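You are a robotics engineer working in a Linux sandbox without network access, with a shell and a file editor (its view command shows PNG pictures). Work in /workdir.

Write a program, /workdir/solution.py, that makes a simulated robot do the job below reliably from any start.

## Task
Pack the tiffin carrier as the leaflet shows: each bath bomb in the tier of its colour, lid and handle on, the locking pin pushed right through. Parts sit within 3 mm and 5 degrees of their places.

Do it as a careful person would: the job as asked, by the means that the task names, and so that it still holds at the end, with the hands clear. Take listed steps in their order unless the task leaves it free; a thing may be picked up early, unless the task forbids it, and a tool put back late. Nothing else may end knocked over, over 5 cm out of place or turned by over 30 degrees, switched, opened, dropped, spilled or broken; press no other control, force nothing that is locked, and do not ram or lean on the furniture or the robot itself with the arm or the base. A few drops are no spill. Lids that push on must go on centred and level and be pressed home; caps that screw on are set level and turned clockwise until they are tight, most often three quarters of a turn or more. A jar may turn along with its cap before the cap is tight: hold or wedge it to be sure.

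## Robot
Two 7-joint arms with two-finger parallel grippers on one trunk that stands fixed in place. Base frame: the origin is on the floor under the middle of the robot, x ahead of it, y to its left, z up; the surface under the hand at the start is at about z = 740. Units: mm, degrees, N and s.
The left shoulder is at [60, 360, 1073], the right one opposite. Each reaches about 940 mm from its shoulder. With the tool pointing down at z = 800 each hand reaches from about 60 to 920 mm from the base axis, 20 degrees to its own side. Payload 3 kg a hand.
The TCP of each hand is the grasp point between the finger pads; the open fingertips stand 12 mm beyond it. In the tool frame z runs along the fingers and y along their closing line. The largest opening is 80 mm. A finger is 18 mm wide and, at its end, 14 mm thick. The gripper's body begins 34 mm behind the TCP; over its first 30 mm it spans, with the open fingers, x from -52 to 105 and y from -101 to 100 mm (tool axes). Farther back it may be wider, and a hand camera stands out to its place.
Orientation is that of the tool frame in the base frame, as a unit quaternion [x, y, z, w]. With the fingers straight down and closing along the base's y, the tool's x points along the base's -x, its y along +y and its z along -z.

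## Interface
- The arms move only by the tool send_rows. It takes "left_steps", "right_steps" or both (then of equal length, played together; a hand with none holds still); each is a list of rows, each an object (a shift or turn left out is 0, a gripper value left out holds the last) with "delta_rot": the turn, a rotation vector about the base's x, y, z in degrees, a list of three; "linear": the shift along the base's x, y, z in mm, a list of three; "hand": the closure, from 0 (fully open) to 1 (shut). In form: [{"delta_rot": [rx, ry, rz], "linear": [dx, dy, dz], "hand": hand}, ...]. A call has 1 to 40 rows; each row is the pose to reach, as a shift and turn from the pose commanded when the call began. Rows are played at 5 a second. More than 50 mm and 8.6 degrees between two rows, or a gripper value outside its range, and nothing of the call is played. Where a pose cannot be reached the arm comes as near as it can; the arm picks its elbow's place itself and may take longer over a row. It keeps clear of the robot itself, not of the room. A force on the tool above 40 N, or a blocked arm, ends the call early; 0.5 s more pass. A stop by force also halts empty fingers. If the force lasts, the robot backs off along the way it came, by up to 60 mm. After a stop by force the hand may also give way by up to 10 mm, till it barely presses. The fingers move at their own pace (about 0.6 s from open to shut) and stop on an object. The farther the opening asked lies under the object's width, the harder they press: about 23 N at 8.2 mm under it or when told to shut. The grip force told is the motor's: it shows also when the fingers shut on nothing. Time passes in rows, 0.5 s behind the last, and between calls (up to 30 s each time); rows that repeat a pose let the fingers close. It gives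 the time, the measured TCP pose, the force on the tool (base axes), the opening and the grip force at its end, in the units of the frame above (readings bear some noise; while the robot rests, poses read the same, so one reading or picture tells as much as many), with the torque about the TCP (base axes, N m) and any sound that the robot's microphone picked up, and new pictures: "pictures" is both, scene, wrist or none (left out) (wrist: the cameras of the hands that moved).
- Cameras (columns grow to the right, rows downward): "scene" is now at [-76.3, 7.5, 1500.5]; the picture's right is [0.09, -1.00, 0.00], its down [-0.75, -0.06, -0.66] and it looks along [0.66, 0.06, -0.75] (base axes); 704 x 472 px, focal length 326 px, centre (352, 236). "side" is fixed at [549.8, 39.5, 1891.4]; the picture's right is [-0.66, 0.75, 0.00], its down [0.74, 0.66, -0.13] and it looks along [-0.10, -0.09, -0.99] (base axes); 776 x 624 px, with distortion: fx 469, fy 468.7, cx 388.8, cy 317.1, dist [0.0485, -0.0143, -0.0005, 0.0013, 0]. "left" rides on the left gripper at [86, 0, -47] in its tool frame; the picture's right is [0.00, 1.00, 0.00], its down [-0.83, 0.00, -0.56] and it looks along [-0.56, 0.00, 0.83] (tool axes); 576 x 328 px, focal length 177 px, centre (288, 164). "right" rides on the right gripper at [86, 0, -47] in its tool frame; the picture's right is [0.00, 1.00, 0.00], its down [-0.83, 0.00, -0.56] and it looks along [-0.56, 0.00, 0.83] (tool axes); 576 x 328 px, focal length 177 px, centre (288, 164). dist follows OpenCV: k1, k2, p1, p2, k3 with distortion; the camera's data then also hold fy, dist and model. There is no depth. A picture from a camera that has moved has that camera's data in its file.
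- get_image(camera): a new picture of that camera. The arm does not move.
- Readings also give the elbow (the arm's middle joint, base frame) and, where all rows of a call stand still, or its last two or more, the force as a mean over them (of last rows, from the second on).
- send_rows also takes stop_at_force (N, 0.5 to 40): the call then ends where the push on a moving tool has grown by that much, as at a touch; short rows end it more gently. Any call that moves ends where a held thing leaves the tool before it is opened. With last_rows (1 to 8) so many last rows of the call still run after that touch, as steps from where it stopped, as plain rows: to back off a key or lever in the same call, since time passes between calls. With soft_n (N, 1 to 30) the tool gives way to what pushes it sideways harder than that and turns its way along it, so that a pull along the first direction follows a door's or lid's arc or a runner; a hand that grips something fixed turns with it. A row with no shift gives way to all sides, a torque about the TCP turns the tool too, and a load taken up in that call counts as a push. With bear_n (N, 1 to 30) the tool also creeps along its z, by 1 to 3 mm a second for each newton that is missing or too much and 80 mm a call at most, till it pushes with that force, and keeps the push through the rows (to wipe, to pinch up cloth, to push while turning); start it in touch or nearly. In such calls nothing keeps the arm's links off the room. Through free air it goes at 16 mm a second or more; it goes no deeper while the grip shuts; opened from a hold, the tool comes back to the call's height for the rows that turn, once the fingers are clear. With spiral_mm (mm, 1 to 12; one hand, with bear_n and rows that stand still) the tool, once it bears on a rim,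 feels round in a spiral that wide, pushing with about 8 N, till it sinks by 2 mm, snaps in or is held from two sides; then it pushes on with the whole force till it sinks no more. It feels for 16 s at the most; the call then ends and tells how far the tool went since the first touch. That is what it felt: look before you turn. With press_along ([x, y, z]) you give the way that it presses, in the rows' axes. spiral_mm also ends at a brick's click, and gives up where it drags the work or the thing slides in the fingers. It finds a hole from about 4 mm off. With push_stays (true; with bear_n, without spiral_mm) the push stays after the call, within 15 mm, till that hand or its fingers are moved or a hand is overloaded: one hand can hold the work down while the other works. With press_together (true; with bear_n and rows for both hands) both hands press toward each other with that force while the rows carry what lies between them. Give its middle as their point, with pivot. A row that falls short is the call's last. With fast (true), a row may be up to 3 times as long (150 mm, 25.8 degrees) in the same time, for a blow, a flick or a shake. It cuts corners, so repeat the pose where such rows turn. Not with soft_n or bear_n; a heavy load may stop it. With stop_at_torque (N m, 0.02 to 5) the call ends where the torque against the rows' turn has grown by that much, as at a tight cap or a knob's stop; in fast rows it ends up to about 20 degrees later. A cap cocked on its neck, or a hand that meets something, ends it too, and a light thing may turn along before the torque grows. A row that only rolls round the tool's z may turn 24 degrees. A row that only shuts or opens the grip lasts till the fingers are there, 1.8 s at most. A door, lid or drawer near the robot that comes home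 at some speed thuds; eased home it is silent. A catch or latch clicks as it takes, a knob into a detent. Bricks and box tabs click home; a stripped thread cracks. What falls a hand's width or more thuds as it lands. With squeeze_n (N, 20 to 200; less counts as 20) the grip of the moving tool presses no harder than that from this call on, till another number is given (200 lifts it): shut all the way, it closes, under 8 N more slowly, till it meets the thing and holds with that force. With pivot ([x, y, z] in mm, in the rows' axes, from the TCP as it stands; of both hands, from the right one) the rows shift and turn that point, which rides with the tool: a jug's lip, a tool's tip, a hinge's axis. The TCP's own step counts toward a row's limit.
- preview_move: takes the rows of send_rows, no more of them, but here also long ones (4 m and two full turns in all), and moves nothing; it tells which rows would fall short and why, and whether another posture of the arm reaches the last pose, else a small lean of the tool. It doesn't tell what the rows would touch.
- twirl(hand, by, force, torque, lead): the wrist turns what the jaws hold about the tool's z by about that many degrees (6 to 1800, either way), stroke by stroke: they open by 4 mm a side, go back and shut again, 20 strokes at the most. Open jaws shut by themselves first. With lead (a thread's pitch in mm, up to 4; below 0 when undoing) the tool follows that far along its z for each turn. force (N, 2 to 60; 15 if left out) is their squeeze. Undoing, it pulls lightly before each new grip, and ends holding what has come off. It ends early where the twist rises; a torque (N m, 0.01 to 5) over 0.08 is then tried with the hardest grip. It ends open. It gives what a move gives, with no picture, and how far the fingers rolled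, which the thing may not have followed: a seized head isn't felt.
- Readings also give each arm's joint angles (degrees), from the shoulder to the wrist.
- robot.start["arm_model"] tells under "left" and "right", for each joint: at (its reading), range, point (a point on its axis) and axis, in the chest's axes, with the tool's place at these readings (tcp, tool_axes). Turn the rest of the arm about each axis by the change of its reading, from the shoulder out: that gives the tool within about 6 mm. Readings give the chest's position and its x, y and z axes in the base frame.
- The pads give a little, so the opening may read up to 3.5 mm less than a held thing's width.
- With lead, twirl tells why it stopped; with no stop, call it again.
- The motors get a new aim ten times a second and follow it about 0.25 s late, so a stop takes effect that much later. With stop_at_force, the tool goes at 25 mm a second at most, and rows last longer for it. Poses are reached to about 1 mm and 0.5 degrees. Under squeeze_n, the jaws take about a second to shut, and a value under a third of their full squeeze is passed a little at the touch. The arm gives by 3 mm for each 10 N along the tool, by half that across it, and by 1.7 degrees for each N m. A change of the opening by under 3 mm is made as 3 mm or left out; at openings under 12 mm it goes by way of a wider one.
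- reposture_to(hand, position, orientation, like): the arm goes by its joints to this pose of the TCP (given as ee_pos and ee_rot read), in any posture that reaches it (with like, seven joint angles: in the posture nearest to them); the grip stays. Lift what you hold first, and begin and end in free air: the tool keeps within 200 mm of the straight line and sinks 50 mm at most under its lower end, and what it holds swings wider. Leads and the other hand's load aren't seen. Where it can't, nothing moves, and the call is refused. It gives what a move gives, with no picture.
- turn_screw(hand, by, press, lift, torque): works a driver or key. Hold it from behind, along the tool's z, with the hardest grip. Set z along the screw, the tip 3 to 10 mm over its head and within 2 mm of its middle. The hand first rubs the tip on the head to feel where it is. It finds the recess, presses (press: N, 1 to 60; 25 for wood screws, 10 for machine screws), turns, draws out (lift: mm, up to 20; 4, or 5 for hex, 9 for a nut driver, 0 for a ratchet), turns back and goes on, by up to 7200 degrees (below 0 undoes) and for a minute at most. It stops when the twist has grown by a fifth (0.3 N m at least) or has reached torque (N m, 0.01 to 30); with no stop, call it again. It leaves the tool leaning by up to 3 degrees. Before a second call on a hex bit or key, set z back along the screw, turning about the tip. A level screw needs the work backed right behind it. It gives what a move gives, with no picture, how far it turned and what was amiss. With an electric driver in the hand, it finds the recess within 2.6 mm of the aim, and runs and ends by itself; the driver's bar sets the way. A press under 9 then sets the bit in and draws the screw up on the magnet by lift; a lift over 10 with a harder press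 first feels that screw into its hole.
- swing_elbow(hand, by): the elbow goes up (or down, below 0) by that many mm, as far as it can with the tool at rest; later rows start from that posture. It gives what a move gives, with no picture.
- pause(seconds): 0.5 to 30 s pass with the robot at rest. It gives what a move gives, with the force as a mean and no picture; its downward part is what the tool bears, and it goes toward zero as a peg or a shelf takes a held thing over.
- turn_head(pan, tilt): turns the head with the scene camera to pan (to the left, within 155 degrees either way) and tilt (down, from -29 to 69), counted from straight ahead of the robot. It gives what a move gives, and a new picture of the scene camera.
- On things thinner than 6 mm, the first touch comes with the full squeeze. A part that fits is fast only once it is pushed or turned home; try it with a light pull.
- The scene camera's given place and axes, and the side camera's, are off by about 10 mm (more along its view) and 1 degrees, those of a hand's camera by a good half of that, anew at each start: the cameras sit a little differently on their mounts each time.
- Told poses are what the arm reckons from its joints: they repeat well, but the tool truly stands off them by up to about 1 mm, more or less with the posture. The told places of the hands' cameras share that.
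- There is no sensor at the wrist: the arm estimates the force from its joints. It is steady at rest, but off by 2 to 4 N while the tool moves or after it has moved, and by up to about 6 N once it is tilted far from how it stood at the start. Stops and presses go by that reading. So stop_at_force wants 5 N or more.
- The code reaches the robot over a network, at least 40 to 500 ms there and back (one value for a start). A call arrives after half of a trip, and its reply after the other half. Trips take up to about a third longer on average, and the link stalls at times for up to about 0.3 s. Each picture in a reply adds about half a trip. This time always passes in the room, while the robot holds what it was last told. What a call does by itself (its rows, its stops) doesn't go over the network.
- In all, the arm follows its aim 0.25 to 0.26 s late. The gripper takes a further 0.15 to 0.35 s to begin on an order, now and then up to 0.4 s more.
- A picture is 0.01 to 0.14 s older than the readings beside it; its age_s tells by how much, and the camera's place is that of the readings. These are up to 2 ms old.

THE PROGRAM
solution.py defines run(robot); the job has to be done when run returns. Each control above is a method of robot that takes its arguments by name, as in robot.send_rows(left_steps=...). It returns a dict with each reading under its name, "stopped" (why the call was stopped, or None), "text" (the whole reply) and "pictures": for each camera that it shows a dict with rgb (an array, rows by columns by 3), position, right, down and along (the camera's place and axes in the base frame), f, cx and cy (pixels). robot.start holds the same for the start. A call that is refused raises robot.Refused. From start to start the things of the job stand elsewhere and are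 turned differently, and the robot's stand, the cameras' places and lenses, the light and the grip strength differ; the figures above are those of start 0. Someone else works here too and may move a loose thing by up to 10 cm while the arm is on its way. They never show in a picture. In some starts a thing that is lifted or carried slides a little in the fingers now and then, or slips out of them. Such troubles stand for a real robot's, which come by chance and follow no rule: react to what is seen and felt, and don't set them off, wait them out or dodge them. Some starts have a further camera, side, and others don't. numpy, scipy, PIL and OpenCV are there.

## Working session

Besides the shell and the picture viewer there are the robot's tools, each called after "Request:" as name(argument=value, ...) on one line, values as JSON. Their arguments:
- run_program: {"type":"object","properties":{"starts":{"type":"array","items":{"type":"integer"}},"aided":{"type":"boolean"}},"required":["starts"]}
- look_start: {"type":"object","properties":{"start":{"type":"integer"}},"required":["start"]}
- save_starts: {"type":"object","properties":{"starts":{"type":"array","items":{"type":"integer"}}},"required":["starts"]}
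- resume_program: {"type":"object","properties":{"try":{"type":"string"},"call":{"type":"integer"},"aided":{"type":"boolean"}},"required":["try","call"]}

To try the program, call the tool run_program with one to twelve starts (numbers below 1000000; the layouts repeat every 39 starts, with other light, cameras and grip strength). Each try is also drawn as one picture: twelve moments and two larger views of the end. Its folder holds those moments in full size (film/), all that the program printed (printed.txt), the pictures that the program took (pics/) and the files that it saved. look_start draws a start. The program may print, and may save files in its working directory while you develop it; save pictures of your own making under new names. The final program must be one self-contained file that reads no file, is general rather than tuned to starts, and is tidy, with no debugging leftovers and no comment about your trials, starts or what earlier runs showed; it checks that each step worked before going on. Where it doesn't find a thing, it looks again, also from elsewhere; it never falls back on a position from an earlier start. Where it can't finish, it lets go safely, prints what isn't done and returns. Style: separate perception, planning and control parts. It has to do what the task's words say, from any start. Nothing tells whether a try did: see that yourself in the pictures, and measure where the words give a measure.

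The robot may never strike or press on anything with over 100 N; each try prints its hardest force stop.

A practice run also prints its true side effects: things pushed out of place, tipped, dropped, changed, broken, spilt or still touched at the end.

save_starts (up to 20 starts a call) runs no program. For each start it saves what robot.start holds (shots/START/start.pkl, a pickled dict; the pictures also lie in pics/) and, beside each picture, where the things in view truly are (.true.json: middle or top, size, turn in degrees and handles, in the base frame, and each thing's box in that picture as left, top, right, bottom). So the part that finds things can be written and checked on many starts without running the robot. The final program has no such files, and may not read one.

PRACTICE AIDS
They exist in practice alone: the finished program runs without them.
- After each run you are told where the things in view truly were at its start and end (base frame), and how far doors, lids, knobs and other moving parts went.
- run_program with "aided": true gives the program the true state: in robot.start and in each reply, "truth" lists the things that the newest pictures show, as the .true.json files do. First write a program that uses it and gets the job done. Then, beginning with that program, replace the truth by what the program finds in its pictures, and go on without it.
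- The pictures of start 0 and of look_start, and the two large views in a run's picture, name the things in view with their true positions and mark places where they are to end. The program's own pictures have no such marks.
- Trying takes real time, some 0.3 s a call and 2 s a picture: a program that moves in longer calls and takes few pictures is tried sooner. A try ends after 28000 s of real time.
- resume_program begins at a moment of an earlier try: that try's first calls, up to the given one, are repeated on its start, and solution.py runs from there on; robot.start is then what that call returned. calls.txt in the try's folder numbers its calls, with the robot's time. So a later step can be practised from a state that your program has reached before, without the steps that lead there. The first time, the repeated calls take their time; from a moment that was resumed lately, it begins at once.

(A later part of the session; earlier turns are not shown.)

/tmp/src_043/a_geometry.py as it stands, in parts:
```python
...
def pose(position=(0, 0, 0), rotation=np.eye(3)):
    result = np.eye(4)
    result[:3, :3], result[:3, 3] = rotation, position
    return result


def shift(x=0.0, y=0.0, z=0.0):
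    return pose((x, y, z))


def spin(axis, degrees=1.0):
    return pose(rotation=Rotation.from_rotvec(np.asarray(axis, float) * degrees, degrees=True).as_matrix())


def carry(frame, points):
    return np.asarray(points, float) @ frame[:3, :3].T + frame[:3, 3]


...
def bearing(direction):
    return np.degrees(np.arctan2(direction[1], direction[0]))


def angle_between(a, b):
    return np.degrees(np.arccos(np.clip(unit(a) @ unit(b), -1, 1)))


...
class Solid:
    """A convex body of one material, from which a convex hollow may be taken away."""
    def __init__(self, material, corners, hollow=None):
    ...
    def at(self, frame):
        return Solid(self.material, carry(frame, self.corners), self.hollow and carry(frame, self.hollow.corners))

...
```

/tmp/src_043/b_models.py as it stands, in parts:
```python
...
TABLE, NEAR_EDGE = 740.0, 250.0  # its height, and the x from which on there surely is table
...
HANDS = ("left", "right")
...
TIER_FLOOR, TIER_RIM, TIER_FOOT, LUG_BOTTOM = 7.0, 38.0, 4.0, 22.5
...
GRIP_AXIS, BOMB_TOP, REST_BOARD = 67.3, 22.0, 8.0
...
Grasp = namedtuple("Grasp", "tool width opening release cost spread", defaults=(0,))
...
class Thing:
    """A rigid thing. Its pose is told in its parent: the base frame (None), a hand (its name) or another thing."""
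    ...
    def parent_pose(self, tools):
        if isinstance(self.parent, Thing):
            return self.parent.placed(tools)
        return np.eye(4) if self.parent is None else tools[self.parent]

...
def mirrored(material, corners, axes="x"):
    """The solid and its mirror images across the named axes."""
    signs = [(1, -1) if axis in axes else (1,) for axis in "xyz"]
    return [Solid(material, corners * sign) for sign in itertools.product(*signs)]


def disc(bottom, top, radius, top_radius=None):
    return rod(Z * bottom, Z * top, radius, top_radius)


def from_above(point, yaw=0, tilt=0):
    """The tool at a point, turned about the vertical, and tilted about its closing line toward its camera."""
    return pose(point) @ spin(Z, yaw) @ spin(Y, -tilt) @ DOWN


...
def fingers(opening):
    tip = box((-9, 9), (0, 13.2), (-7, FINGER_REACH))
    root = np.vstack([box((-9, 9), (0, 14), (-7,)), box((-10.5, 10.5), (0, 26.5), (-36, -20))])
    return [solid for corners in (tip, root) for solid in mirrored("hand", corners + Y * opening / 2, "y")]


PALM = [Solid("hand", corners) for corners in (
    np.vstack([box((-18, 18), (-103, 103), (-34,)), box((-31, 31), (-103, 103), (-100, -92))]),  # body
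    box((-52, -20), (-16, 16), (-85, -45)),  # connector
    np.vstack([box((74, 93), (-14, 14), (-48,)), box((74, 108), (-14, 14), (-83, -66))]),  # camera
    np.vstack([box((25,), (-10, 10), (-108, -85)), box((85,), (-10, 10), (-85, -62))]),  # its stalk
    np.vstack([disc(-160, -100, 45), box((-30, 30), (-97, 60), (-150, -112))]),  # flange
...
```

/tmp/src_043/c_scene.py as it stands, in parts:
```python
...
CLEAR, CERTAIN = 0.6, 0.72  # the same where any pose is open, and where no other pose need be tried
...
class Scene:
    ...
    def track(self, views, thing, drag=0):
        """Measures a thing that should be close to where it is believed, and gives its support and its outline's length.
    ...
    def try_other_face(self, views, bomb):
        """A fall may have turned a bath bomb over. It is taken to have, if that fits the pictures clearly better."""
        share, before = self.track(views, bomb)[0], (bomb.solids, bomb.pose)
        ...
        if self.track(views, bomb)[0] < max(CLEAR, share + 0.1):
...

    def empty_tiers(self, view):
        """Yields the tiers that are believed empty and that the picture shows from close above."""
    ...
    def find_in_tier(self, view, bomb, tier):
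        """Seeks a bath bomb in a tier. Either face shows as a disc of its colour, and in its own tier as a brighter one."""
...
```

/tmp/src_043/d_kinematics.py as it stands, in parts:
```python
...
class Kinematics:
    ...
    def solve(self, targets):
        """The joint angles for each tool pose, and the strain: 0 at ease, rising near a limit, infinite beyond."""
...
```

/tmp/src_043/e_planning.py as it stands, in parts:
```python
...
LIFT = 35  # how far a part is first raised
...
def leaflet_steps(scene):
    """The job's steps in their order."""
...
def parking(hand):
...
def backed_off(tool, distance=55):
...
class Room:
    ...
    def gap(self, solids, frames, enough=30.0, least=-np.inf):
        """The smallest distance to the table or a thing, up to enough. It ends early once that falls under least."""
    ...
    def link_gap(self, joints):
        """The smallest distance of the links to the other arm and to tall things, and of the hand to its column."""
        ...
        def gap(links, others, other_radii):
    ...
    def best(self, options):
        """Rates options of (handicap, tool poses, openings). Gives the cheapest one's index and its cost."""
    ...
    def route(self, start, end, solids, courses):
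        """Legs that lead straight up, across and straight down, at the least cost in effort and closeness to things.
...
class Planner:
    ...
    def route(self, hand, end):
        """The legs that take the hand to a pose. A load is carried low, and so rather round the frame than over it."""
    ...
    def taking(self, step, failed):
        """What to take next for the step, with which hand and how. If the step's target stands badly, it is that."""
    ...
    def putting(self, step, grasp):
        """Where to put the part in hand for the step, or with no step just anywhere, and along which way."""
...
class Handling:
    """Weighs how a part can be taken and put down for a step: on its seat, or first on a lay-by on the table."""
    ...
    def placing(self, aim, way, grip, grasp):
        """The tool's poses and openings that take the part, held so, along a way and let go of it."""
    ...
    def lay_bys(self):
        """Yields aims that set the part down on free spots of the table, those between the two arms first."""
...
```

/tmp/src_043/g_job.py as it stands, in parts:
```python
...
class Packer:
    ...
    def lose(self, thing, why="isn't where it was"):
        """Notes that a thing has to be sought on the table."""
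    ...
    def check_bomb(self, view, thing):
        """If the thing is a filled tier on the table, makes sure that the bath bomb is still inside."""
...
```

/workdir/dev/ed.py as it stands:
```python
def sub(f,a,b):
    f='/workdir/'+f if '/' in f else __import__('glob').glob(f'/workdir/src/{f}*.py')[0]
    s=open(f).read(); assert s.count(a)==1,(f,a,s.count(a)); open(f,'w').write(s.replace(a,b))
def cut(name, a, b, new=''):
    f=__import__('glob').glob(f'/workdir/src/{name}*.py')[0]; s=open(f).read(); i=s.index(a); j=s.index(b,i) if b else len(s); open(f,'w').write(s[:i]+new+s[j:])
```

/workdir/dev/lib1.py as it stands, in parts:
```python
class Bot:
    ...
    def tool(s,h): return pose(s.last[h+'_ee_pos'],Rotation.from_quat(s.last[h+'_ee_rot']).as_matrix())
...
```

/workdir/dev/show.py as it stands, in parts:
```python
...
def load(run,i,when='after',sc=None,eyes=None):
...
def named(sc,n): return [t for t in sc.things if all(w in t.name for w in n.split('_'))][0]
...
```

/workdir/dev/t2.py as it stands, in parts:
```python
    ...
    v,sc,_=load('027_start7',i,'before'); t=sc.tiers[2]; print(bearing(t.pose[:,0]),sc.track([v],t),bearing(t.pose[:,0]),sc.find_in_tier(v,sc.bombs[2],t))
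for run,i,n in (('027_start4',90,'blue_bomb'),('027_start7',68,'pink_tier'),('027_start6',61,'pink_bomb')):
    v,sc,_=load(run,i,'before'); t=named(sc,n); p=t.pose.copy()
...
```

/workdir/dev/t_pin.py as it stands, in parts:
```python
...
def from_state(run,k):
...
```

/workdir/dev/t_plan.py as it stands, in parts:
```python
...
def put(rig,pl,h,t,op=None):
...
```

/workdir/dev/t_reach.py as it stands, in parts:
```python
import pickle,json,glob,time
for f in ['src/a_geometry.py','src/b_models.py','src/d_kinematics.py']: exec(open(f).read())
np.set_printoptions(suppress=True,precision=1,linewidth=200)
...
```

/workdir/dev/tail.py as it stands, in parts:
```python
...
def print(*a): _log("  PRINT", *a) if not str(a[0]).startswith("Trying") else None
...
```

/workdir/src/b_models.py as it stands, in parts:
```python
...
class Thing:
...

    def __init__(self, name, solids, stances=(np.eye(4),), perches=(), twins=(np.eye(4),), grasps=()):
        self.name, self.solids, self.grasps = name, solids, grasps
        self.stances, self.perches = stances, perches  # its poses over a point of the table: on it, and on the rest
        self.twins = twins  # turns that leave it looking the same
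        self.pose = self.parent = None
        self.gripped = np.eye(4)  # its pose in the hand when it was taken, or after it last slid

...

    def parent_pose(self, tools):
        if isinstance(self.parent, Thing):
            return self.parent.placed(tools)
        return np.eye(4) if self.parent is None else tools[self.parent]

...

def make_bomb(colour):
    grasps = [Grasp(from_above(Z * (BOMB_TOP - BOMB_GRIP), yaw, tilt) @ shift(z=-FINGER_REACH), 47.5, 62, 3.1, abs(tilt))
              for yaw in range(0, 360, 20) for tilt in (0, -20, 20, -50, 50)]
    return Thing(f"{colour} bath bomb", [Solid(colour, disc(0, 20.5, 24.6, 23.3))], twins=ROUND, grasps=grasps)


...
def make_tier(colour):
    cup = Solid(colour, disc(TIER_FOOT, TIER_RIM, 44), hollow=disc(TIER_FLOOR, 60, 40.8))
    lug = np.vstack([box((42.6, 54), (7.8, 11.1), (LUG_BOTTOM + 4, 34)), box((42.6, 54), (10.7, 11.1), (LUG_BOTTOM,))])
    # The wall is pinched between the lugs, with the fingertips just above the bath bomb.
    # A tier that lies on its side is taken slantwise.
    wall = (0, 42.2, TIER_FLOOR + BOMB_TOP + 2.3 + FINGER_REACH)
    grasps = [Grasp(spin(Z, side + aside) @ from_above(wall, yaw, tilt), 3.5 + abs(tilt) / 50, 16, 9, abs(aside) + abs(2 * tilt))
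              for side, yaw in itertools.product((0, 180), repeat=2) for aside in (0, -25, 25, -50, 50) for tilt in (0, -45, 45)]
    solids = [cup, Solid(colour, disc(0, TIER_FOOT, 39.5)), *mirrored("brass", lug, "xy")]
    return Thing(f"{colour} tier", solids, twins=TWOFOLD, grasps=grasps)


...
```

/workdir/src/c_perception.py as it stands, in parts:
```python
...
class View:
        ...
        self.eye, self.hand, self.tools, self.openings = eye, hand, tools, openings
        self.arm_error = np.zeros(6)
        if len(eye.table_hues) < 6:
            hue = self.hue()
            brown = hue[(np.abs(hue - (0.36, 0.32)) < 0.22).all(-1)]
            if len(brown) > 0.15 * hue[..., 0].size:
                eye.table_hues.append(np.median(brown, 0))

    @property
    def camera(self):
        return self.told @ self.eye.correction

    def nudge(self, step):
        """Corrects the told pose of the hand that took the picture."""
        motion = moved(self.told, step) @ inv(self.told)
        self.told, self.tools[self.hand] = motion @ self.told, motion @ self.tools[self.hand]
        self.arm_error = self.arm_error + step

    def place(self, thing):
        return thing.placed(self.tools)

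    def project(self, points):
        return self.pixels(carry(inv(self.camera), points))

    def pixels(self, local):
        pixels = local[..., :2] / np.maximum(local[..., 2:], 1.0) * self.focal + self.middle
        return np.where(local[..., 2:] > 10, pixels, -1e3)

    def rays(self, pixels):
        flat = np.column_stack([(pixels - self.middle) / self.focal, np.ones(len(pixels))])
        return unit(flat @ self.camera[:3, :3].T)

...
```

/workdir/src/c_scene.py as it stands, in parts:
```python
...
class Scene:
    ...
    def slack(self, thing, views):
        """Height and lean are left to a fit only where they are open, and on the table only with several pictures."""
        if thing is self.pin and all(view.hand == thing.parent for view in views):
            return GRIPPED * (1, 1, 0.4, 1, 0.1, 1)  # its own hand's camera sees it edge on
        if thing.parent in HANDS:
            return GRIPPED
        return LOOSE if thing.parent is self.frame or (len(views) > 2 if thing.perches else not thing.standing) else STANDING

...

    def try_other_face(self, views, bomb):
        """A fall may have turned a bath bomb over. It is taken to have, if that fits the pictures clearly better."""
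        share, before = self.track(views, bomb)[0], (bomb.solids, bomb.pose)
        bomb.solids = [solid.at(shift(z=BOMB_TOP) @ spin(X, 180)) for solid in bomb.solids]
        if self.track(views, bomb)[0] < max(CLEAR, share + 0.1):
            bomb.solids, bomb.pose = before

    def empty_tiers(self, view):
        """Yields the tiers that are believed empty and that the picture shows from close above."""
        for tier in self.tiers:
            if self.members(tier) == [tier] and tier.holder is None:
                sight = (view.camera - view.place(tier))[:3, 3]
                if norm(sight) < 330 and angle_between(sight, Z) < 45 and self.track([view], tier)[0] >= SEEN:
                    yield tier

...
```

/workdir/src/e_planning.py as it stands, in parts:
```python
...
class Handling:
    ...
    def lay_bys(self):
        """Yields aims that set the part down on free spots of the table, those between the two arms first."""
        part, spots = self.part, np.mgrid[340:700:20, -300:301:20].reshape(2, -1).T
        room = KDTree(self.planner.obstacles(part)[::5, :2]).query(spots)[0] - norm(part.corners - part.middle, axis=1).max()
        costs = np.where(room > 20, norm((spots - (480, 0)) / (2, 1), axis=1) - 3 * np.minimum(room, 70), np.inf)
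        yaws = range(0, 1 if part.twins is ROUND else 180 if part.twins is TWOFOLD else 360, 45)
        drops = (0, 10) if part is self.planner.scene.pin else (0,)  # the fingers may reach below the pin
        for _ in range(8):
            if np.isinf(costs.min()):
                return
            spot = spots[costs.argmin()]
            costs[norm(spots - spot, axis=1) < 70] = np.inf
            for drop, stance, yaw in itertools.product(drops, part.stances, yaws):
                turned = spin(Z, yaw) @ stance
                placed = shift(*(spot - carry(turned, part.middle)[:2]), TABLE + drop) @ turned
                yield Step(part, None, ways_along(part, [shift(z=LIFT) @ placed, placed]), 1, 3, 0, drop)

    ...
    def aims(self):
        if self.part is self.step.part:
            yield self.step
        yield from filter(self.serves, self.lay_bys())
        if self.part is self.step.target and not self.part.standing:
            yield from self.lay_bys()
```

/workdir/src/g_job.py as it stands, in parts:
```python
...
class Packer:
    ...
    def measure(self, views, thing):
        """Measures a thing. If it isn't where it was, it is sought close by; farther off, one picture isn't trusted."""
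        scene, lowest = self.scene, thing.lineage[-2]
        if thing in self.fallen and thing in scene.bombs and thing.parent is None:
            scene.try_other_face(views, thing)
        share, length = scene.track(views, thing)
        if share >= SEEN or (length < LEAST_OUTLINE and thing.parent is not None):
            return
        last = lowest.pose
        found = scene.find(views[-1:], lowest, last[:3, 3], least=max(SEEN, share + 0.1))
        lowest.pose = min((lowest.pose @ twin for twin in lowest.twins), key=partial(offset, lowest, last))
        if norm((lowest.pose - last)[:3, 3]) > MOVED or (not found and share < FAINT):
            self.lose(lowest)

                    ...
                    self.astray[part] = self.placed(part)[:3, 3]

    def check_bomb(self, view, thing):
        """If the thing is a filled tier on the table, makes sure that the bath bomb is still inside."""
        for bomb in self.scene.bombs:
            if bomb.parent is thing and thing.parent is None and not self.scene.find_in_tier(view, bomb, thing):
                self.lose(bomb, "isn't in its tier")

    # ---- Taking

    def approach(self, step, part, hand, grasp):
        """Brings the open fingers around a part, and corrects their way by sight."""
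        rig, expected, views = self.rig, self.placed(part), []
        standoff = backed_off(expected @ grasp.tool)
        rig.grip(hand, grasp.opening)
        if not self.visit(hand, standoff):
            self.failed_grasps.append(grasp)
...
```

```bash
cd /workdir; for d in runs/0[2-4]*; do f=$d/log.txt; [ -f $f ] || continue; grep -q "left the tool" $f || continue; echo "== $d $(grep -h 'undone' $d/printed.txt | sed 's/.*undone//; s/troubles.*//')"; grep -h -A4 "left the tool" $f | grep "LOSE" | sed "s/'size.*'yaw/ yaw/; s/{'name.*'centre'//" | cut -c1-140 | head -4; done 2>/dev/null; echo; for r in 027 028 029 030 031 032 033 034 035 036 037 042 043; do echo -n "$r:$(ls -d runs/${r}_* 2>/dev/null| wc -l) "; done; grep -h undone runs/037*/printed.txt | cut -c1-250
```

```text
== runs/027_start1  [] 
== runs/027_start4  [] 
[179]   LOSE pink bath bomb : [314.0, -46.0, 751.0],  yaw': -1.0, 'tilt': 0, 'foot_top_z': [740.0, 762.0]}
== runs/027_start6  [] 
[211]   LOSE pink bath bomb : [518.0, 55.0, 751.0],  yaw': 119.0, 'tilt': 0, 'foot_top_z': [740.0, 762.0]}
== runs/027_start7  [blue bath bomb, blue tier] 
[217]   LOSE pink tier : [457.0, -74.0, 759.0],  yaw': 141.0, 'tilt': 0, 'foot_top_z': [740.0, 778.0]}
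[271]   LOSE blue bath bomb : [318.0, 359.0, 758.0],  yaw': -7.0, 'tilt': 0, 'foot_top_z': [747.0, 769.0]}
== runs/028_start11  [] 
[101]   LOSE green bath bomb : [479.0, 185.0, 752.0],  yaw': 155.0, 'tilt': 2, 'foot_top_z': [740.0, 764.0]}
== runs/028_start37  [pink bath bomb, pink tier, blue bath bomb] 
[177]   LOSE pink bath bomb : [311.0, 92.0, 759.0],  yaw': 116.0, 'tilt': 161, 'foot_top_z': [740.0, 778.0]}
== runs/030_start37  [green bath bomb, blue bath bomb] 
[433]   LOSE blue tier : [666.0, 278.0, 759.0],  yaw': 179.0, 'tilt': 0, 'foot_top_z': [740.0, 778.0]}
== runs/030_start8  [green bath bomb] 
[85]   LOSE green tier : [715.0, 371.0, 759.0],  yaw': -35.0, 'tilt': 0, 'foot_top_z': [740.0, 778.0]}
[443]   LOSE handle : [743.0, -257.0, 786.0],  yaw': -122.0, 'tilt': 109, 'foot_top_z': [726.0, 845.0]}
[512]   LOSE locking pin : [515.0, -150.0, 745.0],  yaw': -28.0, 'tilt': 52, 'foot_top_z': [732.0, 758.0]}
== runs/031_start11  [green bath bomb, pink bath bomb, blue bath bomb] 
[208]   LOSE yellow bath bomb : [300.0, -217.0, 751.0],  yaw': -133.0, 'tilt': 0, 'foot_top_z': [740.0, 762.0]}
[313]   LOSE pink tier : [571.0, 182.0, 759.0],  yaw': -63.0, 'tilt': 0, 'foot_top_z': [740.0, 778.0]}
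[477]   LOSE blue bath bomb : [389.0, 375.0, 758.0],  yaw': 65.0, 'tilt': 0, 'foot_top_z': [747.0, 769.0]}
[668]   LOSE locking pin : [424.0, -77.0, 751.0],  yaw': -39.0, 'tilt': 9, 'foot_top_z': [741.0, 762.0]}
== runs/031_start15  [] 
[232]   LOSE blue bath bomb : [347.0, 289.0, 758.0],  yaw': -17.0, 'tilt': 0, 'foot_top_z': [747.0, 769.0]}
== runs/031_start17  [green bath bomb, locking pin] 
[289]   LOSE pink bath bomb : [392.0, -123.0, 751.0],  yaw': -102.0, 'tilt': 0, 'foot_top_z': [740.0, 762.0]}
[345]   LOSE pink bath bomb : [395.0, -1.0, 751.0],  yaw': -135.0, 'tilt': 0, 'foot_top_z': [740.0, 762.0]}
[394]   LOSE pink bath bomb : [633.0, 109.0, 758.0],  yaw': -134.0, 'tilt': 0, 'foot_top_z': [747.0, 769.0]}
[665]   LOSE locking pin : [333.0, -32.0, 745.0],  yaw': -9.0, 'tilt': 29, 'foot_top_z': [732.0, 758.0]}
== runs/031_start18  [green tier, yellow bath bomb, yellow tier] 
[114]   LOSE green bath bomb : [623.0, 362.0, 751.0],  yaw': -170.0, 'tilt': 0, 'foot_top_z': [740.0, 762.0]}
== runs/031_start21  [blue bath bomb] 
[302]   LOSE blue bath bomb : [507.0, 320.0, 758.0],  yaw': -127.0, 'tilt': 0, 'foot_top_z': [747.0, 769.0]}
== runs/031_start23  [yellow bath bomb] 
[229]   LOSE blue bath bomb : [458.0, -218.0, 751.0],  yaw': -53.0, 'tilt': 0, 'foot_top_z': [740.0, 762.0]}
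== runs/036_start17  [green tier] 
[167]   LOSE green tier : [488.0, 135.0, 789.0],  yaw': -142.0, 'tilt': 89, 'foot_top_z': [743.0, 836.0]}
== runs/039_start75  [green tier, yellow tier, pink tier] 
== runs/040_start14  [green bath bomb, green tier, yellow bath bomb] 
[260]   LOSE green tier : [553.0, -3.0, 766.0],  yaw': -38.0, 'tilt': 11, 'foot_top_z': [734.0, 797.0]}
== runs/040_start9  [yellow bath bomb, yellow tier, pink bath bomb] 
[290]   LOSE yellow tier : [438.0, 161.0, 759.0],  yaw': -26.0, 'tilt': 0, 'foot_top_z': [740.0, 778.0]}
== runs/042_start102  [] 
[373]   LOSE handle : [607.0, -274.0, 754.0],  yaw': -67.0, 'tilt': 97, 'foot_top_z': [734.0, 773.0]}
[392]   LOSE handle : [569.0, -294.0, 750.0],  yaw': -49.0, 'tilt': 94, 'foot_top_z': [736.0, 764.0]}
== runs/042_start103  [] 
[337]   LOSE lid : [551.0, -139.0, 755.0],  yaw': -101.0, 'tilt': 0, 'foot_top_z': [740.0, 770.0]}
== runs/042_start97  [] 
[136]   LOSE yellow bath bomb : [438.0, -177.0, 751.0],  yaw': 16.0, 'tilt': 0, 'foot_top_z': [740.0, 762.0]}
[249]   LOSE pink tier : [424.0, -7.0, 850.0],  yaw': 69.0, 'tilt': 44, 'foot_top_z': [795.0, 905.0]}
[549]   LOSE locking pin : [489.0, -101.0, 745.0],  yaw': -110.0, 'tilt': 167, 'foot_top_z': [734.0, 757.0]}
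== runs/043_start104  [pink bath bomb, pink tier, blue bath bomb] 
[207]   LOSE pink tier : [538.0, 293.0, 788.0],  yaw': -5.0, 'tilt': 123, 'foot_top_z': [734.0, 841.0]}
== runs/043_start82 '] moves []
[213]   LOSE pink tier : [497.0, 269.0, 759.0],  yaw': 147.0, 'tilt': 0, 'foot_top_z': [740.0, 778.0]}

027:6 028:6 029:1 030:6 031:6 032:1 033:1 034:1 035:1 036:1 037:12 042:12 043:10 calls 402 pics 124 undone [] troubles [] moves []
calls 603 pics 183 undone [] troubles ["426:lid can't be made out in hand", "432:lid isn't over its place", "436:lid can't be made out in hand", "439:lid can't be made out in hand", '450:lid is caught', '523:handle is caught'] moves []
calls 409 pics 126 undone [] troubles [] moves []
calls 420 pics 134 undone [] troubles ['175:pink bomb has moved', '199:pink bomb stayed in fingers'] moves ['175:pink bath bomb:97']
calls 548 pics 181 undone [] troubles ['304:blue bomb stayed in fingers', '482:locking pin is caught', "508:locking pin isn't over its place"] moves ['308:blue tier:5', '481:frame:8', '491:frame:6']
calls 474 pics 141 undone [] troubles ['146:yellow bomb stayed in fingers', '229:pink bomb stayed in fingers', '332:lid has moved'] moves ['332:lid:71']
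calls 611 pics 187 undone [] troubles ["160:yellow bomb isn't over its place", "189:yellow bomb isn't over its place", '210:yellow tier has moved', '220:yellow tier has moved', '471:handle is caught', '480:handle is caught', '491:handle is caught', '
calls 699 pics 242 undone [locking pin] troubles ['210:pink bomb stayed in fingers', '387:hand met something on its way to locking pin', '442:locking pin is caught', '465:locking pin is caught', "476:locking pin isn't over its place", '495:locking pi
calls 457 pics 144 undone [] troubles ['66:green bomb has moved'] moves ['35:green bath bomb:85']
calls 465 pics 152 undone [] troubles ['81:green bomb stayed in fingers', "313:lid can't be made out in hand", "321:lid can't be made out in hand", "333:lid can't be made out in hand", "347:lid can't be made out in hand"] moves ['85:green tier:7']
```

```bash
cd /workdir; python dev/show.py 043_start104 62 63 64 68 sc=1.5 cols=2 raw=1 when=before; grep -h "lid" runs/041_start3/log.txt | grep "LOSE\|FIND\|FALLEN" | cut -c1-200 | head -12
```

```text
[343]   LOSE lid {'name': 'tiffin lid', 'centre': [822.0, 93.0, 755.0], 'size': [88.0, 88.0, 30.0], 'yaw': -116.0, 'tilt': 0, 'foot_top_z': [740.0, 770.0]}
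[350]     FIND [100, 101] lid 0.9479166666666666  ERR [ 0.6  0.4 -1. ]
[350]   LOSE lid {'name': 'tiffin lid', 'centre': [822.0, 93.0, 755.0], 'size': [88.0, 88.0, 30.0], 'yaw': -116.0, 'tilt': 0, 'foot_top_z': [740.0, 770.0]}
[354]     FIND [102, 103] lid 0.9657534246575342  ERR [ 0.7  0.1 -1. ]
[354]   LOSE lid {'name': 'tiffin lid', 'centre': [822.0, 93.0, 755.0], 'size': [88.0, 88.0, 30.0], 'yaw': -116.0, 'tilt': 0, 'foot_top_z': [740.0, 770.0]}
[358]     FIND [104, 105] lid 0.9657534246575342  ERR [ 0.7  0.4 -1. ]
[358]   LOSE lid {'name': 'tiffin lid', 'centre': [822.0, 93.0, 755.0], 'size': [88.0, 88.0, 30.0], 'yaw': -116.0, 'tilt': 0, 'foot_top_z': [740.0, 770.0]}
[365]     FIND [106, 107] lid 0.9659863945578231  ERR [ 0.6  0.3 -1. ]
[365]   LOSE lid {'name': 'tiffin lid', 'centre': [822.0, 93.0, 755.0], 'size': [88.0, 88.0, 30.0], 'yaw': -116.0, 'tilt': 0, 'foot_top_z': [740.0, 770.0]}
[369]     FIND [108, 109] lid 0.9659863945578231  ERR [ 0.7  0.4 -1. ]
[369]   LOSE lid {'name': 'tiffin lid', 'centre': [822.0, 93.0, 755.0], 'size': [88.0, 88.0, 30.0], 'yaw': -116.0, 'tilt': 0, 'foot_top_z': [740.0, 770.0]}
[374]     FIND [110, 111] lid 0.9662162162162162  ERR [ 0.4  0.4 -1. ]
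```

View /workdir/dev/m0.png

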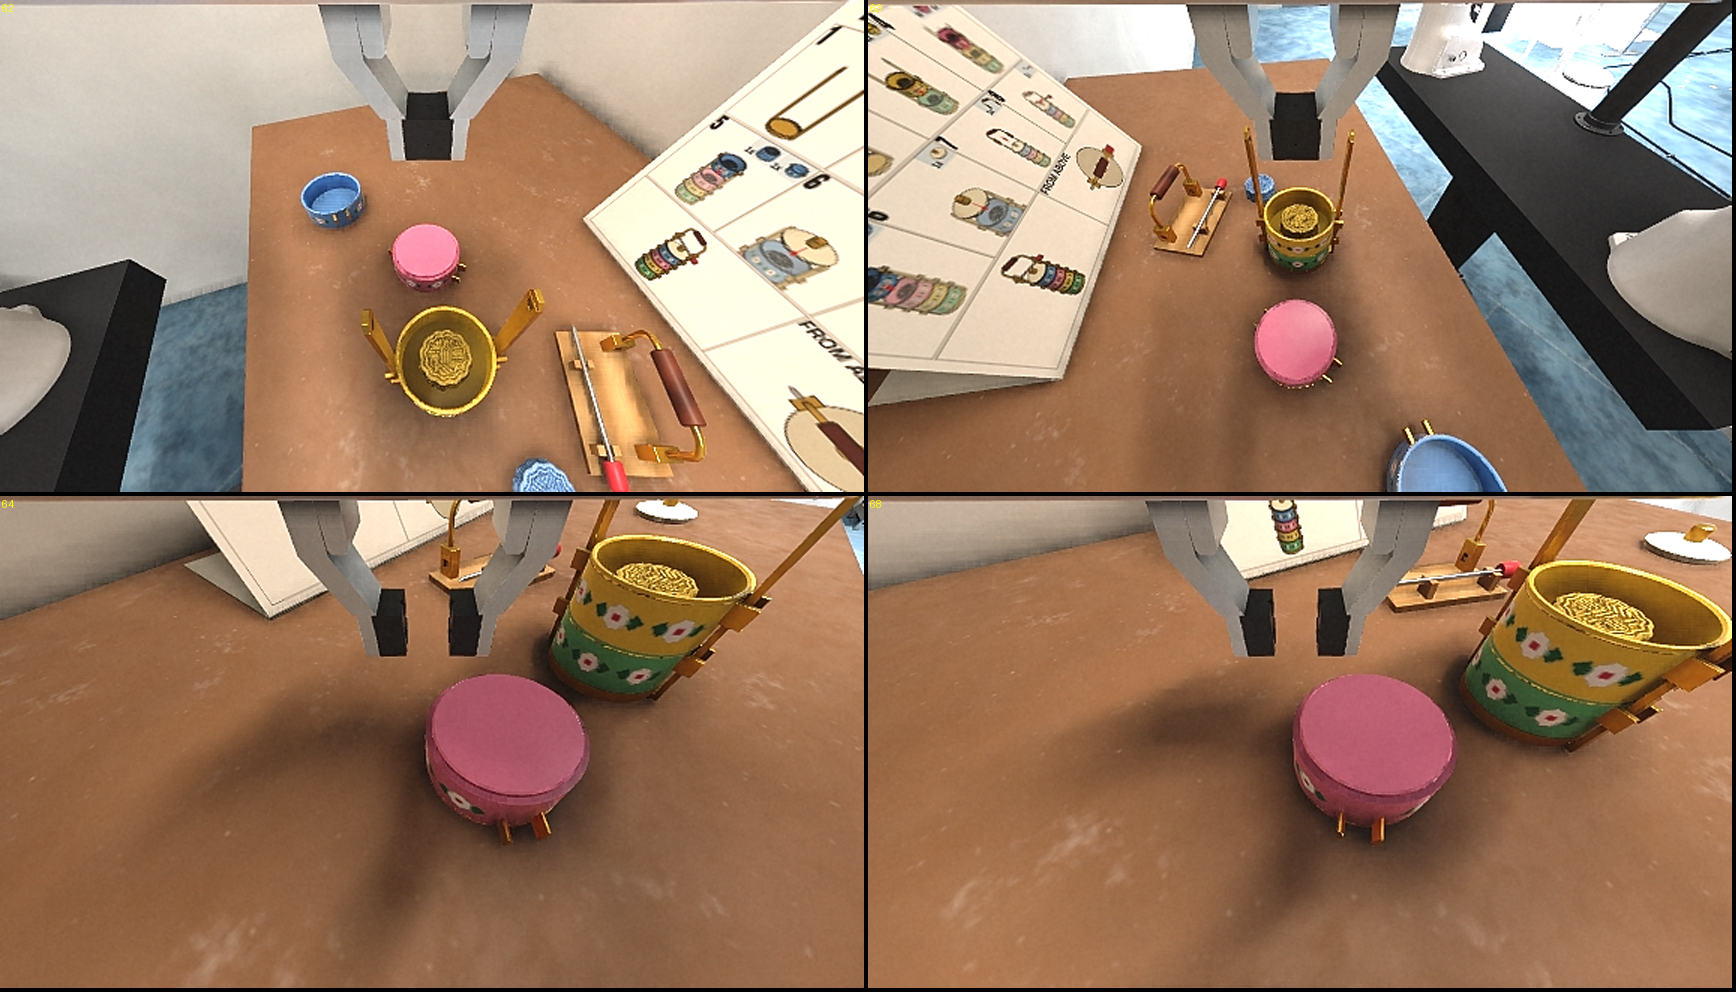

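```bash
cd /workdir; cat > /tmp/e1.py <<'EOF'
exec(open('dev/ed.py').read())
sub('b_models','''    def __init__(self, name, solids, stances=(np.eye(4),), perches=(), twins=(np.eye(4),), grasps=()):
''','''    def __init__(self, name, solids, stances=(np.eye(4),), perches=(), twins=(np.eye(4),), grasps=(), topples=()):
''')
sub('b_models','''        self.twins = twins  # turns that leave it looking the same
''','''        self.topples = topples  # leaning poses from which it falls on its foot
        self.twins = twins  # turns that leave it looking the same
''')
cut('b_models','''    @property
    def standing(self):''','''    def parent_pose(''','''    @property
    def level(self):
        """Whether it lies flat on the table or on the floor of a tier, either way up."""
        bottom = carry(self.pose, self.corners)[:, 2].min()
        return abs(self.pose[2, 2]) > 0.9999 and abs(bottom - (TIER_FLOOR if self.parent else TABLE)) < 0.1

    @property
    def overturned(self):
        """Whether it has to be toppled: it lies upside down, or was taken up so."""
        return bool(self.topples) and self.pose[2, 2] * (1 if self.parent in HANDS else -1) > 0.4

    @property
    def standing(self):
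        return self.level and not self.overturned

''')
sub('b_models','''    solids = [cup, Solid(colour, disc(0, TIER_FOOT, 39.5)), *mirrored("brass", lug, "xy")]
    return Thing(f"{colour} tier", solids, twins=TWOFOLD, grasps=grasps)
''','''    # One that lies upside down is taken by a pair of lugs, and stood aslant on the other pair.
    grasps += [Grasp(turned_over(TIER_RIM) @ twin @ from_above((58.5, 0, 17), 90 + 90 * side, side * tilt), 22, 34, 10, 0)
               for twin in TWOFOLD for side in (1, -1) for tilt in (20, 35, 50)]
    topples = [shift(z=-carry(lean, lug * (side, 1, 1))[:, 2].min()) @ lean
               for angle in (65, 80) for side in (1, -1) for lean in [spin(Y, side * angle)]]
    solids = [cup, Solid(colour, disc(0, TIER_FOOT, 39.5)), *mirrored("brass", lug, "xy")]
    return Thing(f"{colour} tier", solids, twins=TWOFOLD, grasps=grasps, topples=topples)
''')
sub('b_models','''def make_bomb(colour):''','''def turned_over(height):
    return shift(z=height) @ spin(X, 180)


def make_bomb(colour):''')
sub('c_scene','''if thing.perches else not thing.standing)''','''if thing.perches else not thing.level)''')
cut('c_scene','''    def try_other_face(''','''    def empty_tiers(''','''    def try_other_face(self, views, part):
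        """A fall may have turned a tier or a bath bomb over. It is taken to have, if that fits the pictures clearly better."""
        share, before = self.track(views, part)[0], (part.solids, part.pose)
        if part in self.tiers:
            part.pose = part.pose @ turned_over(TIER_RIM)
        else:  # a bath bomb is handled the same either way up
            part.solids = [solid.at(turned_over(BOMB_TOP)) for solid in part.solids]
        if self.track(views, part)[0] < max(CLEAR, share + 0.1):
            part.solids, part.pose = before

''')
sub('e_planning','''itertools.product(drops, part.stances, yaws):''','''itertools.product(drops, part.topples if part.overturned else part.stances, yaws):''')
sub('e_planning','''        yield from filter(self.serves, self.lay_bys())
''','''        if not self.part.overturned:
            yield from filter(self.serves, self.lay_bys())
''')
sub('g_job','''thing in self.fallen and thing in scene.bombs and''','''thing in self.fallen and thing in (*scene.bombs, *scene.tiers) and''')
cut('g_job','''    def check_bomb(''','''    # ---- Taking''','''    def check_bomb(self, view, thing):
        """If the thing is a filled tier on the table, makes sure that the bath bomb is still inside."""
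        for bomb in [bomb for bomb in self.scene.bombs if bomb.parent is thing and thing.parent is None]:
            if thing.overturned:  # it is taken to lie beneath, till a picture tells otherwise
                bomb.parent, bomb.pose = None, shift(*thing.pose[:2, 3], TABLE)
                self.fallen.add(bomb)
            elif not self.scene.find_in_tier(view, bomb, thing):
                self.lose(bomb, "isn't in its tier")

''')
EOF
python /tmp/e1.py; cat dev/common.py; cat dev/t_pin.py | head -30; ls runs/043_start104/*.pkl | head -40 | tr '\n' ' '
```

```text
import sys,glob,json,pickle,time,os,re
os.environ.setdefault('OMP_NUM_THREADS','1'); os.environ.setdefault('OPENBLAS_NUM_THREADS','1')
for f in sorted(glob.glob('/workdir/src/[a-f]_*.py')): exec(compile(open(f).read(),f,'exec'))
from PIL import Image, ImageDraw
cv2.setNumThreads(1)
np.set_printoptions(suppress=True,linewidth=200,precision=2)
MOUNT0=pose((85.8,0,-47.7),np.array([[0,1,0],[-0.8263,0,-0.5632],[-0.5632,0,0.8263]]).T)
def LV(f,eyes,opening=80):
    j=json.load(open(f.replace('.png','.json'))); j['rgb']=np.array(Image.open(f).convert('RGB')); h='left' if 'left' in f else 'right'
    v=View(j,eyes[h],h,{},{h:opening}); v.tools[h]=v.told@inv(MOUNT0); v.name=f; return v
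def truth(s):
    T={}
    for f in glob.glob(f'/workdir/shots/{s%39}/pics/*.true.json'):
        for t in json.load(open(f))['things']: T[t['name'].replace('tiffin ','')]=t
    return T
def summary(thing,placed):
    c=carry(placed,(thing.corners.min(0)+thing.corners.max(0))/2); return c,bearing(placed[:,0]),angle_between(placed[:3,2],Z)
def overlay(v,scene,things,sc=3,pad=12,gain=1.4,full=False):
    cs=[Contour(v,t,scene.known()) for t in things if t.known]; cs=[c for c in cs if len(c)]
    im=cv2.resize(np.clip(v.rgb*gain,0,255).astype(np.uint8),None,fx=sc,fy=sc,interpolation=cv2.INTER_CUBIC); A=[]
    for c in cs:
        px=v.project(carry(v.place(c.thing),c.local)); o,w=c.measure(2); A.append(px)
        for p,oo,ww in zip(px,o,w): cv2.circle(im,tuple(((p+.5)*sc-.5).round().astype(int)),1 if sc>1.6 else 0,(0,255,255) if ww>.25 and abs(oo)<1.3 else (255,0,0),-1)
    if A and not full:
        A=np.vstack(A); a=np.maximum((A.min(0)-pad)*sc,0).astype(int); b=((A.max(0)+pad)*sc).astype(int); im=im[a[1]:b[1],a[0]:b[0]]
    return Image.fromarray(im).rotate(180)
def sheet(ims,cols,out='/workdir/dev/m0.png'):
    rows=[ims[i:i+cols] for i in range(0,len(ims),cols)]
    W=Image.new('RGB',(max(sum(i.width+4 for i in r) for r in rows),sum(max(i.height for i in r)+4 for r in rows))); y=0
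    for r in rows:
        x=0
        for i in r: W.paste(i,(x,y)); x+=i.width+4
        y+=max(i.height for i in r)+4
    W.save(out)
exec(open('/workdir/dev/t_plan.py').read().split("if 't_plan'")[0])
exec(open('/workdir/dev/show.py').read().split("if __name__")[0].split('\n',2)[2])
def from_state(run,k):
    st=pickle.load(open(f'runs/{run}/state{k}.pkl','rb')); r=R(); r.start=dict(pickle.load(open('shots/0/start.pkl','rb')),arm_model=st['model']); r.start['chest position'],r.start['chest axes']=st['chest']
    rig=Rig(r); sc=Scene(); restore(sc,rig.eyes,st); pl=Planner(rig,sc)
    for h in HANDS: put(rig,pl,h,parking(h),60)
    return rig,sc,pl,st
if 't_pin' in sys.argv[0]:
    rig,sc,pl,st=from_state('042_start104',372)
    step=leaflet_steps(sc)[-1]; H=Handling(pl,step,sc.pin)
    for h in HANDS:
      for gi in (0,1,2,3):
        g=sc.pin.grasps[gi]
        print(h,'grasp',gi,g.tool[:3,3],round(angle_between(g.tool[:3,2],-Z)))
        for w,way in enumerate(step.ways):
            tools,ops=H.placing(step,way,g.tool,g); J,S=pl.kinematics[h].solve(tools); room=H.rooms[h]
            if gi in(0,): print('  way',w,tools[0][:3,3].round(),'strain',S[[0,3,5,-1]],'J0',J[0].round(),'gaps',min(room.gap(fingers(o),[t]) for t,o in zip(tools,ops)).__round__(),min(room.gap(PALM,[t]) for t in tools).__round__(),min(room.link_gap(j) for j in J).__round__())
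    print(pl.kinematics['left'].ranges)
runs/043_start104/state101.pkl runs/043_start104/state121.pkl runs/043_start104/state133.pkl runs/043_start104/state146.pkl runs/043_start104/state157.pkl runs/043_start104/state171.pkl runs/043_start104/state182.pkl runs/043_start104/state195.pkl runs/043_start104/state205.pkl runs/043_start104/state207.pkl runs/043_start104/state214.pkl runs/043_start104/state217.pkl runs/043_start104/state224.pkl runs/043_start104/state227.pkl runs/043_start104/state234.pkl runs/043_start104/state237.pkl runs/043_start104/state244.pkl runs/043_start104/state248.pkl runs/043_start104/state257.pkl runs/043_start104/state260.pkl runs/043_start104/state266.pkl runs/043_start104/state269.pkl runs/043_start104/state278.pkl runs/043_start104/state282.pkl runs/043_start104/state289.pkl runs/043_start104/state293.pkl runs/043_start104/state304.pkl runs/043_start104/state314.pkl runs/043_start104/state324.pkl runs/043_start104/state337.pkl runs/043_start104/state350.pkl runs/043_start104/state364.pkl runs/043_start104/state379.pkl runs/043_start104/state390.pkl runs/043_start104/state402.pkl runs/043_start104/state415.pkl runs/043_start104/state431.pkl runs/043_start104/state447.pkl runs/043_start104/state450.pkl runs/043_start104/state457.pkl 
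```

```bash
cd /workdir; cat > dev/t_over.py <<'EOF'
exec(open('/workdir/dev/t_pin.py').read().split("if 't_pin'")[0])
if 'see' in sys.argv:
  for run,idx,name in [('043_start104',i,'pink_tier') for i in (58,59,63,64,68,72,76)]+[('043_start82',i,'pink_tier') for i in range(62,72)]:
    v,sc,_=load(run,idx,'before'); t=named(sc,name)
    if t.parent is not None: continue
    a=sc.track([v],t); p=t.pose; t.pose=p@turned_over(TIER_RIM); b=sc.track([v],t); t.pose=p
    sc.try_other_face([v],t); print(run,idx,np.round(a,2),np.round(b,2),t.overturned,t.level,t.pose[:3,3],round(bearing(t.pose[:,0])))
else:
  rig,sc,pl,st=from_state('043_start104',214); t=named(sc,'pink_tier'); b=named(sc,'pink_bomb'); step=leaflet_steps(sc)[4]
  for pos in ((559,338),(400,-200),(380,250),(700,-100)):
   for yaw in (0,45,90,135):
    t.parent=None; t.pose=shift(*pos,TABLE)@spin(Z,yaw)@turned_over(TIER_RIM); b.parent=None; b.pose=shift(*pos,TABLE)
    t0=time.time(); c=pl.taking(step,[]); 
    if not c: print(pos,yaw,'none',round(time.time()-t0)); continue
    part,h,g=c; tool=t.pose@g.tool; put(rig,pl,h,shift(z=LIFT)@tool,22); t.parent=h; t.pose=inv(g.tool)
    aim,way=pl.putting(step,g); end=way[0]@g.tool; legs=pl.route(h,end)
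    print(pos,yaw,h,'pick z',tool[:3,2],'x',tool[:3,0],'put',end[:3,3].round(),end[:3,2],'lean',round(angle_between(way[-1][:3,2],Z)),legs and [len(l) for l in legs],round(time.time()-t0)); put(rig,pl,h,parking(h),60)
EOF
python dev/t_over.py see & python dev/t_over.py > /tmp/o2.txt; wait; cat /tmp/o2.txt
```

```text
043_start104 58 [  0.82 135.  ] [  0.59 149.  ] False True [709.07 296.48 740.  ] -32
043_start104 59 [  0.76 139.  ] [  0.56 130.  ] False True [708.84 297.   740.  ] -32
043_start104 63 [ 0.67 74.  ] [ 0.75 68.  ] True True [559.94 337.63 778.  ] -26
043_start104 64 [  0.3 134. ] [  0.77 148.  ] True True [559.76 338.28 778.  ] -46
043_start104 68 [  0.22 134.  ] [  0.79 148.  ] True True [559.59 338.37 778.  ] 134
043_start104 72 [  0.32 134.  ] [  0.81 146.  ] True True [559.71 338.26 778.  ] -46
043_start104 76 [  0.27 135.  ] [  0.77 146.  ] True True [559.71 338.27 778.  ] 135
043_start82 62 [ 0.86 69.  ] [ 0.86 71.  ] False True [497.68 267.59 740.  ] -34
043_start82 63 [  0.83 124.  ] [  0.57 134.  ] False True [497.66 268.22 740.  ] -34
043_start82 64 [  0.89 153.  ] [  0.39 165.  ] False True [497.13 268.3  740.  ] -34
043_start82 65 [  0.85 146.  ] [  0.5 134. ] False True [497.12 267.82 740.  ] -34
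043_start82 66 [  0.82 125.  ] [  0.45 113.  ] False True [497.   268.01 740.  ] -34
043_start82 67 [0. 0.] [0. 0.] False True [497.12 267.87 740.  ] -34
043_start82 68 [0. 0.] [0. 0.] False True [497.12 267.87 740.  ] -34
043_start82 69 [0. 0.] [0. 0.] False True [497.12 267.87 740.  ] -34
043_start82 70 [0. 0.] [0. 0.] False True [497.12 267.87 740.  ] -34
043_start82 71 [0. 0.] [0. 0.] False True [497.12 267.87 740.  ] -34
(559, 338) 0 left pick z [-0.34 -0.   -0.94] x [ 0.94 -0.   -0.34] put [424. -16. 876.] [0.7  0.7  0.09] lean 65 [9, 20, 2] 4
(559, 338) 45 left pick z [-0.24 -0.24 -0.94] x [ 0.66  0.66 -0.34] put [424. -16. 876.] [0.7  0.7  0.09] lean 65 [7, 15, 5] 3
(559, 338) 90 left pick z [ 0.   -0.34 -0.94] x [ 0.    0.94 -0.34] put [424. -16. 876.] [0.7  0.7  0.09] lean 65 [2, 26, 2] 3
(559, 338) 135 none 2
(400, -200) 0 left pick z [ 0.34 -0.   -0.94] x [-0.94  0.   -0.34] put [424. -16. 876.] [0.7  0.7  0.09] lean 65 [3, 32] 1
(400, -200) 45 left pick z [-0.24 -0.24 -0.94] x [ 0.66  0.66 -0.34] put [424. -16. 876.] [0.7  0.7  0.09] lean 65 [3, 15] 0
(400, -200) 90 left pick z [ 0.   -0.34 -0.94] x [ 0.    0.94 -0.34] put [424. -16. 876.] [0.7  0.7  0.09] lean 65 [3, 20] 0
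(400, -200) 135 left pick z [ 0.24 -0.24 -0.94] x [-0.66  0.66 -0.34] put [424. -16. 876.] [0.7  0.7  0.09] lean 65 [3, 26] 0
(380, 250) 0 right pick z [ 0.34 -0.   -0.94] x [-0.94  0.   -0.34] put [456. -16. 876.] [-0.7   0.7   0.09] lean 65 [2, 21, 2] 2
(380, 250) 45 right pick z [ 0.24  0.24 -0.94] x [-0.66 -0.66 -0.34] put [456. -16. 876.] [-0.7   0.7   0.09] lean 65 [2, 26, 2] 1
(380, 250) 90 left pick z [ 0.   -0.34 -0.94] x [ 0.    0.94 -0.34] put [424. -16. 876.] [0.7  0.7  0.09] lean 65 [2, 20, 1] 2
(380, 250) 135 none 2
(700, -100) 0 left pick z [ 0.34 -0.   -0.94] x [-0.94  0.   -0.34] put [424. -16. 876.] [0.7  0.7  0.09] lean 65 [2, 32, 1] 1
(700, -100) 45 left pick z [ 0.24  0.24 -0.94] x [-0.66 -0.66 -0.34] put [424. -16. 876.] [0.7  0.7  0.09] lean 65 [2, 37, 1] 1
(700, -100) 90 right pick z [ 0.    0.34 -0.94] x [-0.   -0.94 -0.34] put [456. -16. 876.] [-0.7   0.7   0.09] lean 65 [2, 32, 1] 1
(700, -100) 135 left pick z [ 0.24 -0.24 -0.94] x [-0.66  0.66 -0.34] put [424. -16. 876.] [0.7  0.7  0.09] lean 65 [2, 26, 1] 1
```

```bash
cd /workdir; cat > dev/t_over2.py <<'EOF'
exec(open('/workdir/dev/t_pin.py').read().split("if 't_pin'")[0])
rig,sc,pl,st=from_state('043_start104',214); t=named(sc,'pink_tier'); b=named(sc,'pink_bomb'); step=leaflet_steps(sc)[4]
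t.parent=None; t.pose=shift(559,338,TABLE)@spin(Z,134)@turned_over(TIER_RIM); b.parent=None; b.pose=shift(559,338,TABLE)
H=Handling(pl,step,t)
def rep(h,tools,op):
    room=H.rooms[h]; J,S=pl.kinematics[h].solve(tools)
    return f"strain {S.max():.1f} J {J[0].round()} gaps {min(room.gap(fingers(op),[x]) for x in tools):.1f} {min(room.gap(PALM,[x]) for x in tools):.0f} {min(room.link_gap(j) for j in J):.0f}"
G=[g for g in t.grasps if g.width==22]
for h in HANDS:
    for g in G:
        tool=t.pose@g.tool; print(h,tool[:3,2],tool[2,0].round(2),rep(h,[tool,backed_off(tool),shift(z=LIFT)@tool],34))
aims=list(H.lay_bys())
for g in G[:len(G)//2]:
    n=[sum(H.rooms[h].best([(0,*H.placing(a,w,g.tool,g)) for w in a.ways])[0] is not None for a in aims[:32]) for h in HANDS]; print(g.tool[:3,2],g.tool[:3,0],n)
EOF
python dev/t_over2.py
```

```text
left [ 0.24 -0.25 -0.94] -0.34 strain 0.5 J [-44.  34.  31. 148. -11.  -6. -53.] gaps 2.6 -7 75
left [ 0.4  -0.41 -0.82] -0.57 strain inf J [  -9.   26.    4.  138.  106.   26. -155.] gaps 2.0 -9 105
left [ 0.53 -0.55 -0.64] -0.77 strain inf J [ -19.   28.    7.  140.  111.   42. -167.] gaps 2.4 -23 149
left [ 0.24 -0.25 -0.94] 0.34 strain inf J [-44.  34.  31. 148. -11.  -6. 127.] gaps 2.6 6 75
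left [ 0.4  -0.41 -0.82] 0.57 strain inf J [ -9.  26.   4. 138. 106.  26.  25.] gaps 2.0 -7 105
left [ 0.53 -0.55 -0.64] 0.77 strain inf J [-19.  28.   7. 140. 111.  42.  13.] gaps 2.4 -11 149
left [-0.24  0.25 -0.94] -0.34 strain inf J [  15.   38.   -5.  113.  -12.   46. -207.] gaps 2.6 -24 -18
left [-0.4   0.41 -0.82] -0.57 strain inf J [  18.   44.   -6.  101.  -16.   65. -203.] gaps 2.0 -25 -34
left [-0.53  0.55 -0.64] -0.77 strain inf J [  21.   54.   -7.   87.  -18.   85. -202.] gaps 2.4 -24 -9
left [-0.24  0.25 -0.94] 0.34 strain 0.0 J [ 15.  38.  -5. 113. -12.  46. -27.] gaps 2.6 -24 -18
left [-0.4   0.41 -0.82] 0.57 strain 0.0 J [ 18.  44.  -6. 101. -16.  65. -23.] gaps 2.0 -25 -34
left [-0.53  0.55 -0.64] 0.77 strain 0.0 J [ 21.  54.  -7.  87. -18.  85. -22.] gaps 2.4 -24 -9
right [ 0.24 -0.25 -0.94] -0.34 strain inf J [ 65.  81.  -8.  30.  -9.  75. 111.] gaps 2.6 -7 34
right [ 0.4  -0.41 -0.82] -0.57 strain inf J [ 70.  82. -13.  29. -15.  81. 114.] gaps 2.0 -9 40
right [ 0.53 -0.55 -0.64] -0.77 strain inf J [ 74.  84. -18.  29. -20.  87. 117.] gaps 2.4 -23 24
right [ 0.24 -0.25 -0.94] 0.34 strain inf J [ 65.  81.  -8.  30.  -9.  75. -69.] gaps 2.6 6 34
right [ 0.4  -0.41 -0.82] 0.57 strain inf J [ 70.  82. -13.  29. -15.  81. -66.] gaps 2.0 -7 40
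right [ 0.53 -0.55 -0.64] 0.77 strain inf J [ 74.  84. -18.  29. -20.  87. -63.] gaps 2.4 -11 24
right [-0.24  0.25 -0.94] -0.34 strain inf J [ 44.  81.   8.  33.  12.  66. -92.] gaps 2.6 -24 -29
right [-0.4   0.41 -0.82] -0.57 strain inf J [ 39.  83.  14.  33.  21.  68. -98.] gaps 2.0 -25 -25
right [-0.53  0.55 -0.64] -0.77 strain inf J [  35.   85.   19.   33.   29.   71. -104.] gaps 2.4 -24 -7
right [-0.24  0.25 -0.94] 0.34 strain inf J [44. 81.  8. 33. 12. 66. 88.] gaps 2.6 -24 -29
right [-0.4   0.41 -0.82] 0.57 strain inf J [39. 83. 14. 33. 21. 68. 82.] gaps 2.0 -25 -25
right [-0.53  0.55 -0.64] 0.77 strain inf J [35. 85. 19. 33. 29. 71. 76.] gaps 2.4 -24 -7
[-0.34  0.    0.94] [0.94 0.   0.34] [8, 12]
[-0.57  0.    0.82] [0.82 0.   0.57] [11, 14]
[-0.77 -0.    0.64] [0.64 0.   0.77] [18, 18]
[-0.34  0.    0.94] [-0.94 -0.   -0.34] [2, 4]
[-0.57  0.    0.82] [-0.82 -0.   -0.57] [4, 8]
[-0.77  0.    0.64] [-0.64 -0.   -0.77] [9, 10]
```

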